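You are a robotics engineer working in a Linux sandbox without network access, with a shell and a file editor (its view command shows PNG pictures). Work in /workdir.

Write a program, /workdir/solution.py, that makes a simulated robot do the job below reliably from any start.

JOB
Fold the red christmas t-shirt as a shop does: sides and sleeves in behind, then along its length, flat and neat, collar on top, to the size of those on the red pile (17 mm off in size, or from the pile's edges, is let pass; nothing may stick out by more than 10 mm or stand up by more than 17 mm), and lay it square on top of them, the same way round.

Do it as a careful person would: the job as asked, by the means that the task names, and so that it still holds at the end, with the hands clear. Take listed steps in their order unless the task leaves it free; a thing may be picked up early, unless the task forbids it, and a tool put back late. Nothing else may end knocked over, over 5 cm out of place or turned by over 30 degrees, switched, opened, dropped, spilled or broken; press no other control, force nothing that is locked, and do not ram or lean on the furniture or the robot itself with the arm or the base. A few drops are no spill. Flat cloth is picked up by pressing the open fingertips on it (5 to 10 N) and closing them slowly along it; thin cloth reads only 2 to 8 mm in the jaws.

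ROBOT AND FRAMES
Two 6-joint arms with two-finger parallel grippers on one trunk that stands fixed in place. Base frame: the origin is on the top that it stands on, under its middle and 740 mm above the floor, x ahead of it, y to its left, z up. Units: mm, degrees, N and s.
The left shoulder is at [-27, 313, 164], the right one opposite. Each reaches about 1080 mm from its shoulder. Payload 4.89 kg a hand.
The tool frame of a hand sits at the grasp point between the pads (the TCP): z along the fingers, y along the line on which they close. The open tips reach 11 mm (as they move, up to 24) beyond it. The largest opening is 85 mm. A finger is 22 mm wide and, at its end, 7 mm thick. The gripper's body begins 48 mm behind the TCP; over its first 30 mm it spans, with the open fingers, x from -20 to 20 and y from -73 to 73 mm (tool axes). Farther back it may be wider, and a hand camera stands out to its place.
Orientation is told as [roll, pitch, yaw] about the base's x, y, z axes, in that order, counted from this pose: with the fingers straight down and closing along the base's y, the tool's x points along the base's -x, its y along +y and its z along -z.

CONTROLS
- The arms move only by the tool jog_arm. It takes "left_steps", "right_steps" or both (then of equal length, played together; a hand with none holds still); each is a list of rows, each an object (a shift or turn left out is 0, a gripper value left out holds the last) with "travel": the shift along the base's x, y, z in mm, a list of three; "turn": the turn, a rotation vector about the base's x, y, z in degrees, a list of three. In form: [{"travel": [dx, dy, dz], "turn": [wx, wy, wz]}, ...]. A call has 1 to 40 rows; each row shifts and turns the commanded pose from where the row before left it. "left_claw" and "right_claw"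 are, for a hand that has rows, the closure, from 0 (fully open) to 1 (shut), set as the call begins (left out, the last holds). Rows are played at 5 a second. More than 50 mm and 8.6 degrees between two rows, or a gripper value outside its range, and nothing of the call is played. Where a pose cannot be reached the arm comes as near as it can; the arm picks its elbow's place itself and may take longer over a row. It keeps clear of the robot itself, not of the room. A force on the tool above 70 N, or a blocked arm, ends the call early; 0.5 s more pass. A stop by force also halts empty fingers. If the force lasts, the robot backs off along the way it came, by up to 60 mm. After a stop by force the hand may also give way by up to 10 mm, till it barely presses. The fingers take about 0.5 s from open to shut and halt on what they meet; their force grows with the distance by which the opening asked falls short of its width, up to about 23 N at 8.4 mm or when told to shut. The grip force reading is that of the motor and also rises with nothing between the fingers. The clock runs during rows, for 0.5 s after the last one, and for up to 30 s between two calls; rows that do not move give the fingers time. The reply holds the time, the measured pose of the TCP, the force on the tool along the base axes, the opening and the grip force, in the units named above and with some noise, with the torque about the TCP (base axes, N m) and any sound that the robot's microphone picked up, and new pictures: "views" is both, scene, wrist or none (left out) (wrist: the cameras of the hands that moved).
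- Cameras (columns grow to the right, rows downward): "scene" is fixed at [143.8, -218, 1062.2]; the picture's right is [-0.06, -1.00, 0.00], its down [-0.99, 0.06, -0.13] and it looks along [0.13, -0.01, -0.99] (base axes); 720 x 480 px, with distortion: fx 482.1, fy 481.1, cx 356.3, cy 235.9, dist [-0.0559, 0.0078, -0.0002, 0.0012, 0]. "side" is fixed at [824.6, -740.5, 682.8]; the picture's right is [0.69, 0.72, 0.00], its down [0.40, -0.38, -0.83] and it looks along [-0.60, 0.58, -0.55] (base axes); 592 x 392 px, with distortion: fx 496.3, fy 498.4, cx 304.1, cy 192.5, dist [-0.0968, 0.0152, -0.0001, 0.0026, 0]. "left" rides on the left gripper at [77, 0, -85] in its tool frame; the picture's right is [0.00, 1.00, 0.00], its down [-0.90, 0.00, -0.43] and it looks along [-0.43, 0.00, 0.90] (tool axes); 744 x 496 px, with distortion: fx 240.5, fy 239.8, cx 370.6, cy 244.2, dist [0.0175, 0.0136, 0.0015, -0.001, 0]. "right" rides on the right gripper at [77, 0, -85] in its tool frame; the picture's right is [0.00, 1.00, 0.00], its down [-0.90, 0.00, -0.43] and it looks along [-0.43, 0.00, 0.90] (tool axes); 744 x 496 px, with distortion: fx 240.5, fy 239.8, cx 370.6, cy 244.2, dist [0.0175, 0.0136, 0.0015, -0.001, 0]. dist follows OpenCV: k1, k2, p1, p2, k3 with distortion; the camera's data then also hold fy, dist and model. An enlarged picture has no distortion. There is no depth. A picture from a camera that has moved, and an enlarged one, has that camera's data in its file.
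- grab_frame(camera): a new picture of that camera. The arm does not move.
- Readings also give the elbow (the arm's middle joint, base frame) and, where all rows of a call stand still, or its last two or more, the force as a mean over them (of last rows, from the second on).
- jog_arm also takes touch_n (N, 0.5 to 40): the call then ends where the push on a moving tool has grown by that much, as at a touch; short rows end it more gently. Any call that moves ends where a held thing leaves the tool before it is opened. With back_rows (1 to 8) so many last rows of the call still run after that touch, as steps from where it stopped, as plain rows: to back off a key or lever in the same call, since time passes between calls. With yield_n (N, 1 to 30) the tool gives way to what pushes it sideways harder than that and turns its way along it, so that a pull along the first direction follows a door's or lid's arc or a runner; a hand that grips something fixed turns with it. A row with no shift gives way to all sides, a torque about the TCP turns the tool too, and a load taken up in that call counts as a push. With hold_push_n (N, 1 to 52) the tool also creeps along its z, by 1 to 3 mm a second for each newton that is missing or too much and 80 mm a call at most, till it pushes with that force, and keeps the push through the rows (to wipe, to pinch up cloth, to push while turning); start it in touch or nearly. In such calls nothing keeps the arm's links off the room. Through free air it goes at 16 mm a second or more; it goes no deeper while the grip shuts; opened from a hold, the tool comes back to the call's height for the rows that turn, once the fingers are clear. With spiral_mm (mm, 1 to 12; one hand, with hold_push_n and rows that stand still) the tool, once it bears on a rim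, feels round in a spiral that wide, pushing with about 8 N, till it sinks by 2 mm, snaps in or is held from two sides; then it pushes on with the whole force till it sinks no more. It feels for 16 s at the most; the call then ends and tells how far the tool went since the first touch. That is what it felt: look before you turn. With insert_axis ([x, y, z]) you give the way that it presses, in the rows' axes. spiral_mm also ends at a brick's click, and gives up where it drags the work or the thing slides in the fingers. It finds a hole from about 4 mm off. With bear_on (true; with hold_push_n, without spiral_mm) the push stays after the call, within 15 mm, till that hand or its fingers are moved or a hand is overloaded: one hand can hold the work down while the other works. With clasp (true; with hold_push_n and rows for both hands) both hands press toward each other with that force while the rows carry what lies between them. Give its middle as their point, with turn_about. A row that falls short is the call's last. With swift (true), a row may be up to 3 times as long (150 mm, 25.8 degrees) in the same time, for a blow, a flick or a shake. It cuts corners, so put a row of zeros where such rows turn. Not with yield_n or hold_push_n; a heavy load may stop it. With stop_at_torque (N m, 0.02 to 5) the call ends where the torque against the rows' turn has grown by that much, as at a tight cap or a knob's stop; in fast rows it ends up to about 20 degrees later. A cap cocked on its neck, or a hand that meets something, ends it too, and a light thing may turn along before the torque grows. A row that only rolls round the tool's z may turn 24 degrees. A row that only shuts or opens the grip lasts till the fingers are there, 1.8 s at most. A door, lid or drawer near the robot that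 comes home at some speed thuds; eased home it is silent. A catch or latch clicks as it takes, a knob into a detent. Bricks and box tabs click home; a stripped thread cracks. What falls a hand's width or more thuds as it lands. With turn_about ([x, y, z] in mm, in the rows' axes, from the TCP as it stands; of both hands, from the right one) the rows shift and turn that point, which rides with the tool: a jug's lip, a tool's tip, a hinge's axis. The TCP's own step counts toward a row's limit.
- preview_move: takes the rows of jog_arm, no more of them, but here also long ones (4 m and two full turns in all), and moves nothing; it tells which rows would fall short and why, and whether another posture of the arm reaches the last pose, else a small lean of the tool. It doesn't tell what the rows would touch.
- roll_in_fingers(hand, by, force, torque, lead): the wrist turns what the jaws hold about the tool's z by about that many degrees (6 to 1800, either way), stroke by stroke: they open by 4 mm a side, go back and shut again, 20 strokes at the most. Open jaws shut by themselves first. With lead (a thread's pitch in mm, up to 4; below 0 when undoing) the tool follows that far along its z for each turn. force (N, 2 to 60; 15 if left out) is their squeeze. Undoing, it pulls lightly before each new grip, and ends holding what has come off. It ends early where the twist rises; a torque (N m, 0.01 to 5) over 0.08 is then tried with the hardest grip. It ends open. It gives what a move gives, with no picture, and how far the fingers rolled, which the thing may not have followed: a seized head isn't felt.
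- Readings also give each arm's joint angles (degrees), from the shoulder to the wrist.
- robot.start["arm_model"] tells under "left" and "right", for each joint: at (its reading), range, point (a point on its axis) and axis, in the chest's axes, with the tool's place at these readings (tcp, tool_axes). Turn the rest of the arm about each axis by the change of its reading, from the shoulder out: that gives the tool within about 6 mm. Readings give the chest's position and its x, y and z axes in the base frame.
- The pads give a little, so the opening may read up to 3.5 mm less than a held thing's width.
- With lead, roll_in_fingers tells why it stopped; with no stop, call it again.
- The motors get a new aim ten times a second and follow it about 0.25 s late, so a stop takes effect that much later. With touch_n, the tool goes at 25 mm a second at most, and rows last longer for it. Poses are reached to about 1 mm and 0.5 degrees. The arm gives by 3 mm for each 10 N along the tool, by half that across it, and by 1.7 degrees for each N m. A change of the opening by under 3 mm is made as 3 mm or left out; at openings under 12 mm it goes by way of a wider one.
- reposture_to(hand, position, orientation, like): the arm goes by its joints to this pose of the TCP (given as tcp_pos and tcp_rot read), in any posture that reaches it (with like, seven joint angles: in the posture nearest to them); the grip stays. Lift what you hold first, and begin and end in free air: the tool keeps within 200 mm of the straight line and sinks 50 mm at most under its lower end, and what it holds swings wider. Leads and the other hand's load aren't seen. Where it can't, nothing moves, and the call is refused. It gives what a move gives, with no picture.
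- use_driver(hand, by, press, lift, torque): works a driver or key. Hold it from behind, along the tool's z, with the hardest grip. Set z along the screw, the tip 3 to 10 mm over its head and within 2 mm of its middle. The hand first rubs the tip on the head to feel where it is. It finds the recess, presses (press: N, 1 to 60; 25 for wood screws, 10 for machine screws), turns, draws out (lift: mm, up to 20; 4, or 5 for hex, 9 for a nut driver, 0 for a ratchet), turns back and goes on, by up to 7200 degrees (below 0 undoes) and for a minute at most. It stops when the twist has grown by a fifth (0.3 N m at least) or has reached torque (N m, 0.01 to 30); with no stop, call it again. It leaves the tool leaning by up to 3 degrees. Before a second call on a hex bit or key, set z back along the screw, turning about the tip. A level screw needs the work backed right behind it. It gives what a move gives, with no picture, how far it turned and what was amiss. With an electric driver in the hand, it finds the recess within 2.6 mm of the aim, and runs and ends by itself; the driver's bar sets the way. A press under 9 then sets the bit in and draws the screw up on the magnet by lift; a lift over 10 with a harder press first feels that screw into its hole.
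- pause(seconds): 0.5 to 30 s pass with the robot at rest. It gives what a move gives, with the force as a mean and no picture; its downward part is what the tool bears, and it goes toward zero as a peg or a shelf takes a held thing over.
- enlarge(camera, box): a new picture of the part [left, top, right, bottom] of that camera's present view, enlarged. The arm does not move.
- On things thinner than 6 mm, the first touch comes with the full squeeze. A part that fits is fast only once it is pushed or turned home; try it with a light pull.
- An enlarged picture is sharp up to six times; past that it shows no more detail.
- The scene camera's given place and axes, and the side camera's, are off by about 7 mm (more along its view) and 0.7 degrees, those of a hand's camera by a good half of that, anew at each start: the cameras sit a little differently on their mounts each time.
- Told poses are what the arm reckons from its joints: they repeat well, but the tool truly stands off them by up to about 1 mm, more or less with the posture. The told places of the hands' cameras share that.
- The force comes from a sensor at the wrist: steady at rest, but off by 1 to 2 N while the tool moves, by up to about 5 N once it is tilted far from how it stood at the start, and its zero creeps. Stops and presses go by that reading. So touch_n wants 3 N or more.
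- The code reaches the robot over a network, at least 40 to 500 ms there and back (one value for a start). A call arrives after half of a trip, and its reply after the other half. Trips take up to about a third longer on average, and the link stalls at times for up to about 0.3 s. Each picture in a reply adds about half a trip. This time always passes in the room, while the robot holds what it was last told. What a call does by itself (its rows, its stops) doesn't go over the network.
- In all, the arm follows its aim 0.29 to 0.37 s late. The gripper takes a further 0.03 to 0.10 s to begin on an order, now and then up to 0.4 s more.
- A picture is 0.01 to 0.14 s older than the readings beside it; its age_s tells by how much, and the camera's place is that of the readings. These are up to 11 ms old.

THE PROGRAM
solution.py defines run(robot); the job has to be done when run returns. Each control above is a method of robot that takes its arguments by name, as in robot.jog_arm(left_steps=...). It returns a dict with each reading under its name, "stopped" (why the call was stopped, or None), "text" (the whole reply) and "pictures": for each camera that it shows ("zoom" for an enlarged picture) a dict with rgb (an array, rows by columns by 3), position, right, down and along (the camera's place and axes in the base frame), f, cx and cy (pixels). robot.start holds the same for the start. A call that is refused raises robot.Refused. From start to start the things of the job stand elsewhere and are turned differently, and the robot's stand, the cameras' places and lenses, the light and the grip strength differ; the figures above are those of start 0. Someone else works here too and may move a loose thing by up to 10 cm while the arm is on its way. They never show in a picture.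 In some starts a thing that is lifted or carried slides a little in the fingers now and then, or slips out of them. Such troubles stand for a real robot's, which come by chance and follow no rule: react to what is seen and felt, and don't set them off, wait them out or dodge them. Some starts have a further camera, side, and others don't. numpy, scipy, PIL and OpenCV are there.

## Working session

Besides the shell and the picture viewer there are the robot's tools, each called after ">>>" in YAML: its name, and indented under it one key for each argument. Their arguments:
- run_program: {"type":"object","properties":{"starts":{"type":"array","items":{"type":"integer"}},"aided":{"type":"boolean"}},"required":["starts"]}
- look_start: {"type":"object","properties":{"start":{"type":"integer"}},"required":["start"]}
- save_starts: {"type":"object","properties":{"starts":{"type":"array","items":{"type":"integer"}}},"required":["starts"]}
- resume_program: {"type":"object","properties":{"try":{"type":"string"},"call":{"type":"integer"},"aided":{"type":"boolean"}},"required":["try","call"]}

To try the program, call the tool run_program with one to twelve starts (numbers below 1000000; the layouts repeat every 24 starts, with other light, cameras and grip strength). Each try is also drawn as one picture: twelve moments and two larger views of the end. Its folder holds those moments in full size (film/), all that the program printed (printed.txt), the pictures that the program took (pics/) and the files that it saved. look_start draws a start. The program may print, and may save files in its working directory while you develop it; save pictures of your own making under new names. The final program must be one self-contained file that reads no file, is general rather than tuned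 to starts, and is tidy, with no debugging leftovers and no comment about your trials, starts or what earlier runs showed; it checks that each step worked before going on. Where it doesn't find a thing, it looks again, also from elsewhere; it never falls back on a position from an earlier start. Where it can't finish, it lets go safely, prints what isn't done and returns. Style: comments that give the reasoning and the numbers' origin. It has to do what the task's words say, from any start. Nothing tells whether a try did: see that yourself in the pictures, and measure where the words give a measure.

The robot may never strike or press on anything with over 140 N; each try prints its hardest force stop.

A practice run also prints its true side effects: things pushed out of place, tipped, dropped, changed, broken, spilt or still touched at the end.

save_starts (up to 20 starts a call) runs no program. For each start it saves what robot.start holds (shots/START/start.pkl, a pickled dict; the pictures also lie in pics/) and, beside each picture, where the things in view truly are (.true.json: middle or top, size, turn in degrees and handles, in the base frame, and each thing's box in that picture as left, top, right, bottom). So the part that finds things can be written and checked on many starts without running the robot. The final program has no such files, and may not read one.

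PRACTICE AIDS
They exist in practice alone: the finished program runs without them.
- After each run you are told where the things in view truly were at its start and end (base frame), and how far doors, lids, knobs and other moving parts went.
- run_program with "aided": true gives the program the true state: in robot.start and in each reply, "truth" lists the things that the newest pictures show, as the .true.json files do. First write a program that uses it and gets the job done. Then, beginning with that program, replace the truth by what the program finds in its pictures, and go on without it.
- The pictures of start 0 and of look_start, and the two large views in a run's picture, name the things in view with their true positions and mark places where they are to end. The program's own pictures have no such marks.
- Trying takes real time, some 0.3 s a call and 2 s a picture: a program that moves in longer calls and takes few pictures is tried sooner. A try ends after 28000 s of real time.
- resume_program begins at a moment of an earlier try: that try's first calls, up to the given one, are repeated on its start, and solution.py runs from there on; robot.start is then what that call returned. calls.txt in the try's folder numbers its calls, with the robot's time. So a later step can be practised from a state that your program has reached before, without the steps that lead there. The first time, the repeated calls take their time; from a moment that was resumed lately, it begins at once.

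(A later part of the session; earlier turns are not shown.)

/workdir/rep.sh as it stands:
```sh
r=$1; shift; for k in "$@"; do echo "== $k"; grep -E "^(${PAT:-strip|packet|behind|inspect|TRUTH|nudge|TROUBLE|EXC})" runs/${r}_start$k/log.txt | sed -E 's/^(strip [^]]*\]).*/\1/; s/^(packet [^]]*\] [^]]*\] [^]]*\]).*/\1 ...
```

>>> run_program:
  starts: [184,168,171,169,173,181,185,188,190,191,178,189]
  aided: true

```text
start 184: the program ran to its end; ended at 635 s after 408 calls; force stops 0; side effects: none; picture: runs/034_start184/film.png
truly, at the start (base frame, mm): red christmas t-shirt middle [257.0, 42.0, 26.0], its own corners (two of the hem, then the upper outer ends) [[276.0, 43.0, 1.0], [222.0, 82.0, 1.0], [187.0, 106.0, 5.0], [347.0, 2.0, 1.0]], the middle of its top edge [210.0, 147.0, 1.0], 24% lying open; folded red t-shirt middle [267.0, -276.0, 31.0], turned -99.0 degrees; folded red t-shirt middle [277.0, -279.0, 10.0], turned -101.0 degrees
truly, at the end (base frame, mm): red christmas t-shirt middle [246.0, -268.0, 56.0], its own corners (two of the hem, then the upper outer ends) [[333.0, -245.0, 51.0], [293.0, -308.0, 45.0], [265.0, -316.0, 56.0], [313.0, -225.0, 57.0]], the middle of its top edge [353.0, -305.0, 44.0], 27% lying open; folded red t-shirt middle [267.0, -276.0, 31.0], turned -99.0 degrees; folded red t-shirt middle [277.0, -279.0, 10.0], turned -101.0 degrees

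start 168: the program ran to its end; ended at 793 s after 486 calls; force stops 0; side effects: xmas tee is still touched; picture: runs/034_start168/film.png
truly, at the start (base frame, mm): red christmas t-shirt middle [228.0, -138.0, 26.0], its own corners (two of the hem, then the upper outer ends) [[211.0, -130.0, 1.0], [241.0, -189.0, 1.0], [260.0, -227.0, 5.0], [167.0, -60.0, 1.0]], the middle of its top edge [220.0, -252.0, 1.0], 24% lying open
truly, at the end (base frame, mm): red christmas t-shirt middle [347.0, -517.0, 84.0], its own corners (two of the hem, then the upper outer ends) [[393.0, -397.0, 5.0], [414.0, -489.0, 8.0], [331.0, -546.0, 80.0], [387.0, -497.0, 34.0]], the middle of its top edge [283.0, -591.0, 193.0], 15% lying open; folded red t-shirt middle [125.0, 222.0, 31.0], turned 116.0 degrees; folded red t-shirt middle [121.0, 214.0, 10.0], turned 114.0 degrees

start 171: the program ran to its end; ended at 588 s after 388 calls; force stops 0; side effects: none; picture: runs/034_start171/film.png
truly, at the start (base frame, mm): red christmas t-shirt middle [191.0, -65.0, 26.0], its own corners (two of the hem, then the upper outer ends) [[175.0, -55.0, 1.0], [197.0, -118.0, 1.0], [212.0, -157.0, 5.0], [140.0, 20.0, 1.0]], the middle of its top edge [170.0, -178.0, 1.0], 24% lying open
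truly, at the end (base frame, mm): red christmas t-shirt middle [169.0, 212.0, 52.0], its own corners (two of the hem, then the upper outer ends) [[100.0, 147.0, 51.0], [73.0, 185.0, 48.0], [99.0, 270.0, 52.0], [161.0, 205.0, 64.0]], the middle of its top edge [74.0, 149.0, 43.0], 27% lying open; folded red t-shirt middle [154.0, 201.0, 31.0], turned 117.0 degrees; folded red t-shirt middle [147.0, 197.0, 10.0], turned 115.0 degrees

start 169: the program ran to its end; ended at 521 s after 364 calls; force stops 0; side effects: none; picture: runs/034_start169/film.png
truly, at the start (base frame, mm): red christmas t-shirt middle [124.0, -143.0, 26.0], its own corners (two of the hem, then the upper outer ends) [[105.0, -142.0, 1.0], [155.0, -186.0, 1.0], [187.0, -214.0, 5.0], [39.0, -93.0, 1.0]], the middle of its top edge [160.0, -252.0, 1.0], 24% lying open; folded red t-shirt middle [194.0, 184.0, 31.0], turned 114.0 degrees; folded red t-shirt middle [186.0, 177.0, 10.0], turned 111.0 degrees
truly, at the end (base frame, mm): red christmas t-shirt middle [209.0, 192.0, 53.0], its own corners (two of the hem, then the upper outer ends) [[134.0, 132.0, 51.0], [116.0, 164.0, 51.0], [153.0, 234.0, 52.0], [176.0, 170.0, 47.0]], the middle of its top edge [102.0, 155.0, 50.0], 27% lying open; folded red t-shirt middle [194.0, 184.0, 31.0], turned 114.0 degrees; folded red t-shirt middle [186.0, 177.0, 10.0], turned 111.0 degrees

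start 173: the program ran to its end; ended at 797 s after 495 calls; force stops 0; side effects: none; picture: runs/034_start173/film.png
truly, at the start (base frame, mm): red christmas t-shirt middle [250.0, 126.0, 26.0], its own corners (two of the hem, then the upper outer ends) [[265.0, 114.0, 1.0], [252.0, 180.0, 1.0], [244.0, 221.0, 5.0], [288.0, 35.0, 1.0]], the middle of its top edge [289.0, 235.0, 1.0], 24% lying open; folded red t-shirt middle [209.0, -223.0, 31.0], turned -64.0 degrees; folded red t-shirt middle [216.0, -218.0, 10.0], turned -66.0 degrees
truly, at the end (base frame, mm): red christmas t-shirt middle [197.0, -225.0, 54.0], its own corners (two of the hem, then the upper outer ends) [[269.0, -172.0, 51.0], [285.0, -207.0, 53.0], [266.0, -261.0, 51.0], [194.0, -176.0, 62.0]], the middle of its top edge [297.0, -178.0, 45.0], 25% lying open; folded red t-shirt middle [210.0, -223.0, 31.0], turned -64.0 degrees; folded red t-shirt middle [216.0, -218.0, 10.0], turned -66.0 degrees
Trying again: the fingers did not catch the cloth
Trying again: the fingers did not catch the cloth
Trying again: the fingers did not catch the cloth

start 181: the program ran to its end; ended at 671 s after 480 calls; force stops 0; side effects: none; picture: runs/034_start181/film.png
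truly, at the start (base frame, mm): red christmas t-shirt middle [123.0, 162.0, 26.0], its own corners (two of the hem, then the upper outer ends) [[139.0, 152.0, 1.0], [116.0, 215.0, 1.0], [101.0, 254.0, 5.0], [175.0, 78.0, 1.0]], the middle of its top edge [143.0, 275.0, 1.0], 24% lying open; folded red t-shirt middle [176.0, -175.0, 31.0], turned -72.0 degrees; folded red t-shirt middle [185.0, -165.0, 10.0], turned -74.0 degrees
truly, at the end (base frame, mm): red christmas t-shirt middle [158.0, -183.0, 54.0], its own corners (two of the hem, then the upper outer ends) [[237.0, -136.0, 47.0], [219.0, -191.0, 49.0], [160.0, -184.0, 51.0], [210.0, -176.0, 48.0]], the middle of its top edge [276.0, -163.0, 43.0], 28% lying open; folded red t-shirt middle [176.0, -175.0, 31.0], turned -72.0 degrees; folded red t-shirt middle [185.0, -165.0, 10.0], turned -74.0 degrees

start 185: the program ran to its end; ended at 726 s after 477 calls; force stops 0; side effects: none; picture: runs/034_start185/film.png
truly, at the start (base frame, mm): red christmas t-shirt middle [220.0, 128.0, 26.0], its own corners (two of the hem, then the upper outer ends) [[238.0, 123.0, 1.0], [199.0, 177.0, 1.0], [173.0, 210.0, 5.0], [293.0, 62.0, 1.0]], the middle of its top edge [207.0, 242.0, 1.0], 24% lying open
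truly, at the end (base frame, mm): red christmas t-shirt middle [107.0, -212.0, 52.0], its own corners (two of the hem, then the upper outer ends) [[185.0, -174.0, 51.0], [222.0, -261.0, 49.0], [166.0, -278.0, 52.0], [161.0, -167.0, 51.0]], the middle of its top edge [209.0, -210.0, 46.0], 27% lying open; folded red t-shirt middle [106.0, -210.0, 31.0], turned -87.0 degrees; folded red t-shirt middle [117.0, -204.0, 10.0], turned -89.0 degrees

start 188: the program ran to its end; ended at 687 s after 543 calls; force stops 0; side effects: xmas tee is still touched; picture: runs/034_start188/film.png
truly, at the start (base frame, mm): red christmas t-shirt middle [243.0, 8.0, 26.0], its own corners (two of the hem, then the upper outer ends) [[260.0, 0.0, 1.0], [228.0, 59.0, 1.0], [208.0, 96.0, 5.0], [306.0, -68.0, 1.0]], the middle of its top edge [247.0, 123.0, 1.0], 24% lying open
truly, at the end (base frame, mm): red christmas t-shirt middle [382.0, -248.0, 152.0], its own corners (two of the hem, then the upper outer ends) [[414.0, -242.0, 2.0], [307.0, -351.0, 3.0], [378.0, -320.0, 110.0], [331.0, -161.0, 175.0]], the middle of its top edge [426.0, -240.0, 237.0], 16% lying open; folded red t-shirt middle [264.0, -221.0, 31.0], turned -71.0 degrees; folded red t-shirt middle [272.0, -215.0, 10.0], turned -72.0 degrees

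start 190: the program ran to its end; ended at 601 s after 446 calls; force stops 0; side effects: none; picture: runs/034_start190/film.png
truly, at the start (base frame, mm): red christmas t-shirt middle [158.0, 199.0, 26.0], its own corners (two of the hem, then the upper outer ends) [[172.0, 186.0, 1.0], [164.0, 253.0, 1.0], [158.0, 294.0, 5.0], [190.0, 106.0, 1.0]], the middle of its top edge [203.0, 305.0, 1.0], 24% lying open
truly, at the end (base frame, mm): red christmas t-shirt middle [118.0, -218.0, 53.0], its own corners (two of the hem, then the upper outer ends) [[216.0, -223.0, 51.0], [197.0, -263.0, 50.0], [144.0, -243.0, 59.0], [170.0, -175.0, 51.0]], the middle of its top edge [215.0, -256.0, 48.0], 28% lying open; folded red t-shirt middle [126.0, -223.0, 31.0], turned -105.0 degrees; folded red t-shirt middle [135.0, -223.0, 10.0], turned -107.0 degrees

start 191: the program ran to its end; ended at 824 s after 525 calls; force stops 0; side effects: none; picture: runs/034_start191/film.png
truly, at the start (base frame, mm): red christmas t-shirt middle [208.0, 193.0, 26.0], its own corners (two of the hem, then the upper outer ends) [[224.0, 184.0, 1.0], [199.0, 246.0, 1.0], [183.0, 285.0, 5.0], [262.0, 110.0, 1.0]], the middle of its top edge [225.0, 307.0, 1.0], 24% lying open; folded red t-shirt middle [264.0, -119.0, 31.0], turned -109.0 degrees; folded red t-shirt middle [273.0, -117.0, 10.0], turned -111.0 degrees
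truly, at the end (base frame, mm): red christmas t-shirt middle [437.0, 264.0, 8.0], its own corners (two of the hem, then the upper outer ends) [[421.0, 42.0, 7.0], [372.0, 46.0, 11.0], [371.0, 407.0, 16.0], [532.0, 377.0, 13.0]], the middle of its top edge [463.0, 450.0, 2.0], 49% lying open
Starting over: a side of the shirt does not lie flat
Trying again: the fingers did not catch the cloth
Trying again: the fingers did not catch the cloth
Trying again: the fingers did not catch the cloth

start 178: the program ran to its end; ended at 821 s after 563 calls; force stops 0; side effects: xmas tee is still touched; picture: runs/034_start178/film.png
truly, at the start (base frame, mm): red christmas t-shirt middle [186.0, 91.0, 26.0], its own corners (two of the hem, then the upper outer ends) [[204.0, 85.0, 1.0], [167.0, 141.0, 1.0], [144.0, 176.0, 5.0], [255.0, 21.0, 1.0]], the middle of its top edge [180.0, 206.0, 1.0], 24% lying open
truly, at the end (base frame, mm): red christmas t-shirt middle [101.0, -213.0, 53.0], its own corners (two of the hem, then the upper outer ends) [[147.0, -135.0, 54.0], [194.0, -213.0, 51.0], [95.0, -211.0, 53.0], [100.0, -143.0, 58.0]], the middle of its top edge [210.0, -162.0, 43.0], 28% lying open; folded red t-shirt middle [119.0, -204.0, 31.0], turned -63.0 degrees; folded red t-shirt middle [125.0, -200.0, 10.0], turned -66.0 degrees
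Trying again: the fingers did not catch the cloth

start 189: the program ran to its end; ended at 507 s after 375 calls; force stops 0; side effects: none; picture: runs/034_start189/film.png
truly, at the start (base frame, mm): red christmas t-shirt middle [193.0, -69.0, 26.0], its own corners (two of the hem, then the upper outer ends) [[177.0, -59.0, 1.0], [198.0, -122.0, 1.0], [212.0, -162.0, 5.0], [144.0, 17.0, 1.0]], the middle of its top edge [170.0, -181.0, 1.0], 24% lying open
truly, at the end (base frame, mm): red christmas t-shirt middle [299.0, 217.0, 52.0], its own corners (two of the hem, then the upper outer ends) [[212.0, 162.0, 51.0], [198.0, 223.0, 53.0], [246.0, 270.0, 51.0], [297.0, 218.0, 64.0]], the middle of its top edge [189.0, 200.0, 44.0], 27% lying open; folded red t-shirt middle [282.0, 212.0, 31.0], turned 101.0 degrees; folded red t-shirt middle [272.0, 199.0, 10.0], turned 99.0 degrees
```

```bash
cd /workdir; PAT="strip|packet|aside|drag|inspect|TRUTH|TROUBLE|EXC|RESULT|first|PAT" sh rep.sh 034 184 168 171 169 173 181 | cut -c1-130
```

```text
== 184
first [93, 91.3] [3, 3]
strip [187.9, 436]
packet [191.8, 236.6] [-89.6, 94.7] 1.0 [-90.6, 93.2]
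aside -7.6 1.53
inspect [8, 17, 10.6, -1.8] [[14.7, -90.7]] 21.7 -13.3 [1, -72.7, 2.6]
TRUTH corners [[88, -101], [75, 76], [-98, 59], [-89, -112]] thick 48.0 neck [0, 63.8]
drag [-20, 14.3] [0, 43.8] 0.0
inspect [8.6, 9.7, 9.5, -1.4] [[11.1, -73.2]] 4.2 -7.9 [1, -65.4, 0.9]
TRUTH corners [[86, -96], [74, 85], [-85, 83], [-93, -102]] thick 49.0 neck [6.2, 75.9]
drag [-11.8, 31.8] [0, 23.6] 0.0
inspect [9.4, 7.7, 8.7, -1.4] [[9.3, -62.5]] -4.6 -4.4 [-1, -30.6, 0.7]
TRUTH corners [[83, -94], [78, 88], [-86, 89], [-95, -98]] thick 51.0 neck [9.7, 85.6]
drag [-6.6, 42.5] [0, 11.3] 0.0
inspect [9.5, 7.9, 8.4, -1.9] [[9.2, -62.3]] -4.5 -4.3 [-1, -27.8, 1]
TRUTH corners [[83, -94], [79, 90], [-86, 89], [-95, -97]] thick 50.0 neck [10.6, 86.7]
drag [-6.5, 42.7] [0, 11.1] 0.0
inspect [9.4, 7.7, 8.8, -2] [[9.6, -61.1]] -4.6 -3.6 [-1, -27.3, 0.7]
TRUTH corners [[83, -94], [79, 90], [-86, 90], [-95, -96]] thick 50.0 neck [10.4, 87.7]
drag [-5.3, 43.9] [0, 9.7] 0.0
inspect [9.5, 7.5, 8.4, -1.6] [[9.8, -60.6]] -4.5 -2.9 [-1, -29.4, 1.1]
TRUTH corners [[82, -94], [80, 92], [-86, 91], [-95, -96]] thick 50.0 neck [10.4, 87.7]
drag [0, 87.4] [0, 4] 0.0
TRUTH corners [[82, -93], [79, 93], [-85, 92], [-95, -95]] thick 50.0 neck [11.9, 91]
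drag [0, -85] [0, 0] 0.0
drag [0, -82] [0, 0] 0.0
inspect [9.5, 6.5, 6.3, -1.8] [[8.1, -61.2]] -4.5 -3.1 [-1, -28.8, 2.5]
TRUTH corners [[82, -98], [80, 88], [-86, 88], [-96, -98]] thick 44.0 neck [14, 90.3]
RESULT -4.5
drag [-58, -85] [0, 0] 0.0
PAT cornerL
TRUTH corners [[82, -98], [80, 88], [-88, 86], [-95, -102]] thick 43.0 neck [14, 90.3]
drag [58, -85] [0, 0] 0.0
PAT cornerR
TRUTH corners [[82, -98], [80, 88], [-88, 86], [-95, -102]] thick 43.0 neck [14, 90.3]
drag [0, -92] [0, 0] 0.0
PAT fold
TRUTH corners [[84, -99], [80, 87], [-87, 87], [-96, -102]] thick 42.0 neck [15.2, 89.5]
drag [0, -25] [0, 0] 0.0
drag [0, 35] [0, 0] 0.0
PAT body
TRUTH corners [[84, -99], [82, 88], [-87, 87], [-96, -101]] thick 42.0 neck [15.2, 89.5]
drag [0, 86.8] [0, 0] 0.0
PAT collar
TRUTH corners [[84, -99], [82, 88], [-87, 87], [-96, -101]] thick 42.0 neck [15.2, 89.5]
drag [-62, 68.8] [0, 0] 0.0
drag [62, 68.8] [0, 0] 0.0
PAT shoulders
TRUTH corners [[84, -99], [81, 87], [-87, 88], [-96, -102]] thick 42.0 neck [15.2, 89.5]
inspect [9.5, 7.7, 7.2, -1.9] [[8.8, -64.6]] -4.4 -1.4 [-1, -29.3, 2.3]
TRUTH corners [[84, -99], [81, 87], [-87, 88], [-96, -102]] thick 42.0 neck [15.2, 89.5]
== 168
first [93, 92.4] [7, 9]
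strip [179.6, 453.6]
packet [180.8, 231] [-82.8, 90] 1.0 [-83.4, 92.2]
aside -10.7 13.5
inspect [1.6, 20.9, 5.7, -7.4] [[-1.3, -98.5]] 29.5 -2.3 [1, -55.8, -1.3]
TRUTH corners [[-86, -125], [88, -124], [79, 57], [-84, 80]] thick 41.0 neck [-6, 65.2]
drag [-3.4, 6.5] [0, 45] 0.0
inspect [2.3, 17, 8.6, -8.1] [[-1.3, -82.6]] 13.6 -3.0 [1, -31.1, 1.6]
TRUTH corners [[-86, -123], [87, -119], [81, 66], [-92, 75]] thick 34.0 neck [-4.8, 81.3]
drag [-4.4, 22.4] [0, 34.4] 0.0
inspect [1.7, 8.5, 6.8, -5.4] [[-2.3, -68.4]] -0.59 -1.15 [1, -28.9, -0.2]
TRUTH corners [[-88, -116], [85, -115], [80, 69], [-93, 76]] thick 36.0 neck [-4.4, 86.7]
drag [-1.7, 36.6] [0, 18.1] 0.0
inspect [2.6, 7.9, 6.1, -4] [[-2.7, -67.5]] -1.5 -1.19 [1, -27.7, -0.9]
TRUTH corners [[-89, -114], [86, -114], [77, 73], [-93, 76]] thick 36.0 neck [-4.5, 89]
drag [-1.8, 37.5] [0, 17.1] 0.0
inspect [2.6, 7.2, 5.4, -2] [[-2.9, -65.1]] -3.9 -2.5 [1, -90.3, -1.6]
TRUTH corners [[-90, -113], [86, -111], [69, 82], [-92, 77]] thick 37.0 neck [-4.9, 90.3]
drag [-3.7, 39.9] [0, 14.3] 0.0
inspect [2.4, 5.9, 5.4, -1.3] [[-3.2, -63]] -5.9 -2.6 [1, -92.6, -1.6]
TRUTH corners [[-90, -113], [86, -109], [68, 83], [-93, 78]] thick 37.0 neck [-5.4, 91.6]
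drag [-3.9, 42] [0, 11.9] 0.0
inspect [-0.3, -1.2, -5.7, -6.7] [[-2.6, -57.3]] 1.22 0.0 [-1, 67.5, -7.3]
TRUTH corners [[-642, -5], [-606, 51], [-777, 224], [-845, 107]] thick 244.0 neck [-736.9, 211.4]
drag [0, 90.7] [0, 4] 0.0
TRUTH corners [[-205, -43], [47, 85], [29, 153], [-277, 19]] thick 67.0 neck [2.8, 136.7]
drag [0, -85] [0, 0] 0.0
drag [0, -82] [0, 0] 0.0
inspect [-0.4, -0.5, -3.7, -5.7] [[-2.8, -57]] 0.54 0.0 [-1, -6.1, -7.4]
TRUTH corners [[-705, -29], [-643, 33], [-731, 169], [-861, 117]] thick 249.0 neck [-735.5, 160]
RESULT 0.54
drag [-58, -85] [0, 0] 0.0
PAT cornerL
TRUTH corners [[-705, -29], [-643, 33], [-729, 170], [-860, 118]] thick 249.0 neck [-733.8, 161.4]
drag [58, -85] [0, 0] 0.0
PAT cornerR
TRUTH corners [[-213, -123], [22, -128], [29, -51], [-210, 0]] thick 74.0 neck [-54.4, -111.5]
drag [0, -92] [0, 0] 0.0
PAT fold
TRUTH corners [[-855, 94], [-611, 90], [-627, 167], [-831, 176]] thick 227.0 neck [-769.9, 198.6]
drag [0, -25] [0, 0] 0.0
drag [0, 35] [0, 0] 0.0
PAT body
TRUTH corners [[-293, -97], [32, -11], [25, 91], [-236, 54]] thick 64.0 neck [-21.9, 85.2]
drag [0, 91] [0, 0] 0.0
PAT collar
TRUTH corners [[-286, -103], [12, 30], [15, 133], [-242, 52]] thick 59.0 neck [-43.2, 119]
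drag [-62, 73] [0, 0] 0.0
drag [62, 73] [0, 0] 0.0
PAT shoulders
TRUTH corners [[-253, -104], [86, 51], [65, 129], [-234, 55]] thick 60.0 neck [15.3, 127.2]
inspect [-0.4, -1.2, -1.7, -6.7] [[0.8, -57.2]] 1.24 0.0 [-1, -9.9, -7.4]
TRUTH corners [[-641, 36], [-632, 102], [-809, 218], [-813, 74]] thick 227.0 neck [-800.4, 213.5]
== 171
first [100.5, 92.2] [7, 9]
strip [185, 444.6]
packet [185.9, 230] [-92.3, 91] 1.0 [-93.6, 92.1]
aside -5.8 9.8
inspect [6.5, 13.4, 10.2, -6.1] [[0.1, -82]] 13.0 0.84 [1, -102.1, 3.2]
TRUTH corners [[-85, -121], [94, -121], [83, 86], [-86, 80]] thick 36.0 neck [-6.1, 78.3]
drag [1.3, 23] [0, 33.8] 0.0
inspect [5.3, 10, 10.8, -5.1] [[0.2, -69.8]] 0.79 2.1 [1, -92.9, 3.8]
TRUTH corners [[-84, -117], [94, -117], [85, 88], [-86, 82]] thick 34.0 neck [-4.7, 87.7]
drag [3.2, 35.2] [0, 19.7] 0.0
inspect [5.7, 8.7, 11.1, -3.5] [[1, -67.1]] -1.91 1.41 [1, -88.2, 4.1]
TRUTH corners [[-85, -115], [94, -115], [85, 88], [-91, 79]] thick 34.0 neck [-6, 89.5]
drag [12, -72] [-14.5, 0] 0.42
inspect [7.3, 10.3, 4.6, -4.1] [[-7.3, -68.5]] -0.49 1.76 [-1, 73.1, 0.3]
TRUTH corners [[-86, -117], [85, -117], [85, 87], [-94, 78]] thick 31.0 neck [-7.4, 89.1]
drag [2.6, 36.5] [0, 18.2] 0.0
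inspect [7.2, 5.2, 4.9, -1.7] [[-5.7, -57.8]] -5.2 2.4 [-1, 75.7, 0.2]
TRUTH corners [[-86, -111], [87, -111], [86, 87], [-95, 83]] thick 33.0 neck [-7.8, 94.9]
drag [0, 90.2] [0, 4] 0.0
TRUTH corners [[-85, -110], [87, -111], [86, 87], [-95, 84]] thick 33.0 neck [-8.2, 96.2]
drag [0, -85] [0, 0] 0.0
drag [0, -82] [0, 0] 0.0
inspect [7.3, 6.6, 4.3, -0.8] [[-5, -60]] -6.6 1.5 [-1, 75.8, 0.3]
TRUTH corners [[-85, -114], [88, -112], [85, 88], [-94, 84]] thick 30.0 neck [-8.7, 95.3]
RESULT -6.6
drag [-58, -85] [0, 0] 0.0
PAT cornerL
TRUTH corners [[-85, -114], [88, -112], [85, 88], [-95, 83]] thick 29.0 neck [-9.1, 94.4]
drag [58, -85] [0, 0] 0.0
PAT cornerR
TRUTH corners [[-85, -115], [88, -113], [85, 88], [-95, 83]] thick 29.0 neck [-9.1, 94.4]
drag [0, -92] [0, 0] 0.0
PAT fold
TRUTH corners [[-85, -115], [89, -114], [85, 88], [-94, 83]] thick 29.0 neck [-9.1, 94.4]
drag [0, -25] [0, 0] 0.0
drag [0, 35] [0, 0] 0.0
PAT body
TRUTH corners [[-85, -115], [89, -113], [86, 87], [-95, 82]] thick 29.0 neck [-8.7, 93.1]
drag [0, 88] [0, 0] 0.0
PAT collar
TRUTH corners [[-85, -115], [89, -113], [85, 88], [-95, 82]] thick 28.0 neck [-9.1, 94.4]
drag [-62, 70] [0, 0] 0.0
drag [62, 70] [0, 0] 0.0
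PAT shoulders
TRUTH corners [[-84, -116], [89, -113], [85, 87], [-96, 82]] thick 28.0 neck [-10, 94.9]
inspect [8, 8.8, 5.3, -0.7] [[-4.4, -63.2]] -5.2 1.52 [-1, 70.9, 1]
TRUTH corners [[-84, -116], [89, -113], [85, 87], [-96, 82]] thick 28.0 neck [-10, 94.9]
== 169
first [97.7, 88.8] [7, 9]
strip [184.5, 451.1]
packet [189.3, 225.4] [-93.6, 91.5] 0.93 [-90, 85.5]
aside -2.5 12.1
inspect [4.5, 14, 7.5, -6.3] [[3, -88.2]] 19.2 -2.3 [1, -95.5, 0.5]
TRUTH corners [[-82, -121], [92, -116], [75, 90], [-91, 82]] thick 39.0 neck [2.3, 69]
drag [-3.5, 16.8] [0, 40.9] 0.0
inspect [4.9, 7.5, 8.2, -1.7] [[3.8, -68.2]] -0.8 0.46 [1, -29.3, 1.2]
TRUTH corners [[-84, -114], [90, -113], [78, 91], [-92, 83]] thick 34.0 neck [9, 89]
drag [0.7, 36.8] [0, 17.9] 0.0
inspect [5, 3.7, 7.6, 4.5] [[2.1, -58.7]] -3.7 1.89 [1, 25.8, 0.6]
TRUTH corners [[-84, -109], [87, -109], [78, 92], [-93, 83]] thick 38.0 neck [10.9, 95.8]
drag [0, 89.3] [0, 4] 0.0
TRUTH corners [[-84, -109], [87, -109], [79, 93], [-93, 83]] thick 38.0 neck [11.7, 97.7]
drag [0, -85] [0, 0] 0.0
drag [0, -82] [0, 0] 0.0
inspect [4.9, 6, 7.7, 5.8] [[2.6, -60.9]] -6.0 1.44 [1, -17.3, 0.7]
TRUTH corners [[-83, -112], [84, -113], [79, 93], [-93, 83]] thick 32.0 neck [11.3, 96.8]
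RESULT -6.0
drag [-58, -85] [0, 0] 0.0
PAT cornerL
TRUTH corners [[-82, -113], [84, -113], [78, 92], [-93, 83]] thick 29.0 neck [10, 96.2]
drag [58, -85] [0, 0] 0.0
PAT cornerR
TRUTH corners [[-84, -114], [82, -115], [78, 92], [-93, 83]] thick 29.0 neck [10.9, 95.8]
drag [0, -92] [0, 0] 0.0
PAT fold
TRUTH corners [[-83, -115], [83, -116], [78, 92], [-93, 83]] thick 30.0 neck [10.9, 95.8]
drag [0, -25] [0, 0] 0.0
drag [0, 35] [0, 0] 0.0
PAT body
TRUTH corners [[-83, -115], [83, -116], [78, 92], [-93, 83]] thick 29.0 neck [10.9, 95.8]
drag [0, 87.1] [0, 0] 0.0
PAT collar
TRUTH corners [[-83, -115], [83, -116], [78, 92], [-93, 83]] thick 29.0 neck [10, 96.2]
drag [-62, 69.1] [0, 0] 0.0
drag [62, 69.1] [0, 0] 0.0
PAT shoulders
TRUTH corners [[-83, -114], [83, -116], [79, 92], [-93, 83]] thick 29.0 neck [10.9, 95.8]
inspect [5, 7.5, 7.7, 4.8] [[2.4, -63.1]] -5.9 1.7 [1, -15.8, 0.7]
TRUTH corners [[-83, -114], [83, -116], [79, 92], [-93, 83]] thick 29.0 neck [10.9, 95.8]
== 173
TROUBLE the fingers did not catch the cloth ['lay_by_hem:
TROUBLE the fingers did not catch the cloth ['lay_by_hem:
TROUBLE the fingers did not catch the cloth ['lay_by_hem:
first [94.3, 94.7] [7, 9]
strip [181.3, 439.6]
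packet [184.5, 229.7] [-91.1, 91.6] 0.93 [-82.8, 85]
aside -9.4 9.9
inspect [10.9, 13, -2.6, -1.9] [[-6.1, -94.9]] 25.9 -2.4 [-1, -64, 3.9]
TRUTH corners [[-96, -109], [74, -110], [81, 62], [-80, 81]] thick 45.0 neck [0.7, 69.8]
drag [-3.6, 10.1] [0, 45] 0.0
inspect [12.3, 2.9, -2.6, -2.1] [[-0.3, -65.1]] -0.77 -1.8 [-1, -90.1, 5.3]
TRUTH corners [[-91, -97], [73, -103], [71, 101], [-84, 82]] thick 46.0 neck [-2.2, 86.7]
drag [-12, -72] [16.5, 0] -0.54
inspect [5, 5, -3.3, -2.2] [[7.8, -64.8]] -3.2 -3.6 [-1, 8.5, -2]
TRUTH corners [[-83, -102], [77, -104], [72, 102], [-84, 82]] thick 39.0 neck [-0.4, 88.1]
drag [-5.4, 40.2] [0, 14] 0.0
inspect [4.1, 2.3, -2.6, 1.6] [[7, -58.8]] -2.3 -2.3 [-1, -14.3, -2.9]
TRUTH corners [[-83, -100], [83, -95], [74, 104], [-85, 83]] thick 41.0 neck [-0.9, 89.4]
drag [0, 89.2] [0, 4] 0.0
TRUTH corners [[-83, -100], [83, -95], [74, 104], [-86, 84]] thick 41.0 neck [0.4, 92.1]
drag [0, -85] [0, 0] 0.0
drag [0, -82] [0, 0] 0.0
inspect [4.8, 3, -2.6, 2.7] [[6, -58.3]] -3.0 -1.73 [-1, -12.6, -2.2]
TRUTH corners [[-86, -98], [77, -103], [73, 102], [-86, 83]] thick 37.0 neck [-0, 91.2]
RESULT -3.0
drag [-58, -85] [0, 0] 0.0
PAT cornerL
TRUTH corners [[-85, -100], [77, -103], [73, 102], [-86, 83]] thick 37.0 neck [-0.9, 91.7]
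drag [58, -85] [0, 0] 0.0
PAT cornerR
TRUTH corners [[-86, -99], [77, -103], [74, 102], [-86, 83]] thick 37.0 neck [-0.9, 91.7]
drag [0, -92] [0, 0] 0.0
PAT fold
TRUTH corners [[-85, -100], [77, -104], [73, 102], [-87, 82]] thick 35.0 neck [-0.9, 91.7]
drag [0, -25] [0, 0] 0.0
drag [0, 35] [0, 0] 0.0
PAT body
TRUTH corners [[-85, -100], [76, -104], [73, 102], [-88, 83]] thick 34.0 neck [-1.8, 92.1]
drag [0, 89.7] [0, 0] 0.0
PAT collar
TRUTH corners [[-85, -100], [76, -104], [73, 102], [-88, 83]] thick 34.0 neck [-1.8, 94.3]
drag [-62, 71.7] [0, 0] 0.0
drag [62, 71.7] [0, 0] 0.0
PAT shoulders
TRUTH corners [[-85, -100], [77, -103], [74, 103], [-88, 84]] thick 34.0 neck [-2.3, 97.9]
inspect [7.2, 3.6, -2.7, 4.7] [[6.6, -58.9]] -3.6 -2.2 [-1, 20.8, 0.2]
TRUTH corners [[-85, -100], [77, -103], [74, 103], [-88, 84]] thick 34.0 neck [-2.3, 97.9]
== 181
first [92.6, 84.3] [7, 9]
strip [184.7, 430.2]
packet [189.3, 231.7] [-93.2, 94.5] 1.0 [-92.8, 90.1]
packet [187.2, 231.6] [-90.4, 92.8] 1.0 [-91, 91.8]
aside -6.4 1.37
inspect [2.9, 23.1, 9.8, -1.8] [[-7, -94.3]] 25.3 5.0 [1, -59, 2.8]
TRUTH corners [[-87, -123], [90, -117], [79, 54], [-91, 69]] thick 49.0 neck [15.3, 63.4]
drag [7.5, 10.7] [0, 45] 0.0
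inspect [9.9, 14, 7.9, 2.5] [[-11.9, -57.7]] -0.04 5.9 [-1, -101.3, 2.9]
TRUTH corners [[-93, -106], [84, -108], [67, 96], [-72, 102]] thick 52.0 neck [19.5, 92.5]
drag [8.8, 47.3] [0, 14.7] 0.0
inspect [11.3, 13.4, 7.6, 4.1] [[-13.1, -55.1]] -0.57 6.3 [-1, -99.3, 4.3]
TRUTH corners [[-93, -103], [82, -107], [70, 97], [-72, 103]] thick 53.0 neck [21.1, 94.1]
drag [-12, -72] [14.8, 0] 1.89
inspect [5.2, 13.9, 12.3, 2.2] [[-6.4, -58.3]] -0.07 5.9 [1, -23.2, 5.3]
TRUTH corners [[-88, -106], [85, -113], [71, 98], [-72, 100]] thick 45.0 neck [21.1, 94.1]
drag [12, -23.2] [-16.5, 0] 1.76
inspect [8.1, 12.9, 8.2, 2.5] [[-15.2, -56.2]] -1.05 3.9 [1, 5.7, 1.2]
TRUTH corners [[-90, -109], [84, -110], [68, 98], [-74, 100]] thick 44.0 neck [17.9, 94.1]
drag [5.8, 48.8] [0, 14.8] 0.0
inspect [8.9, 12, 8.7, 5.6] [[-12.9, -52.8]] -2.0 4.9 [-1, -102.7, 1.9]
TRUTH corners [[-91, -105], [84, -109], [72, 103], [-75, 102]] thick 44.0 neck [18.2, 98.2]
drag [7.3, 52.2] [0, 11.2] 0.0
inspect [9.4, 11.5, 8.6, 8.1] [[-12.6, -50.9]] -2.5 5.6 [-1, -100.6, 2.4]
TRUTH corners [[-92, -104], [84, -108], [74, 103], [-74, 105]] thick 44.0 neck [18.8, 100.1]
drag [0, 97.1] [0, 4] 0.0
TRUTH corners [[-92, -104], [84, -108], [74, 103], [-80, 105]] thick 44.0 neck [19.2, 101]
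drag [0, -85] [0, 0] 0.0
drag [0, -82] [0, 0] 0.0
inspect [9.9, 12, 8.7, 9.7] [[-11.8, -52.6]] -1.97 5.6 [-1, -104.2, 2.9]
TRUTH corners [[-92, -105], [83, -110], [73, 102], [-79, 104]] thick 44.0 neck [18.8, 100.1]
RESULT -1.97
drag [-58, -85] [0, 0] 0.0
PAT cornerL
TRUTH corners [[-91, -105], [84, -110], [72, 103], [-79, 103]] thick 44.0 neck [18.8, 100.1]
drag [58, -85] [0, 0] 0.0
PAT cornerR
TRUTH corners [[-91, -105], [84, -110], [72, 103], [-79, 104]] thick 40.0 neck [19.8, 99.8]
drag [0, -92] [0, 0] 0.0
PAT fold
TRUTH corners [[-92, -105], [84, -111], [72, 102], [-79, 104]] thick 40.0 neck [19.5, 98.8]
drag [0, -25] [0, 0] 0.0
drag [0, 35] [0, 0] 0.0
PAT body
TRUTH corners [[-91, -106], [84, -111], [72, 103], [-79, 103]] thick 41.0 neck [19.5, 98.8]
drag [0, 95.4] [0, 0] 0.0
PAT collar
TRUTH corners [[-91, -106], [84, -111], [72, 103], [-79, 103]] thick 41.0 neck [19.5, 98.8]
drag [-62, 77.4] [0, 0] 0.0
drag [62, 77.4] [0, 0] 0.0
PAT shoulders
TRUTH corners [[-91, -105], [84, -111], [72, 103], [-79, 104]] thick 40.0 neck [19.5, 98.8]
inspect [8, 12.9, 10.1, 9.5] [[-11.7, -54.5]] -1.05 5.7 [1, 9.9, 3.1]
TRUTH corners [[-91, -105], [84, -111], [72, 103], [-79, 104]] thick 40.0 neck [19.5, 98.8]
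```

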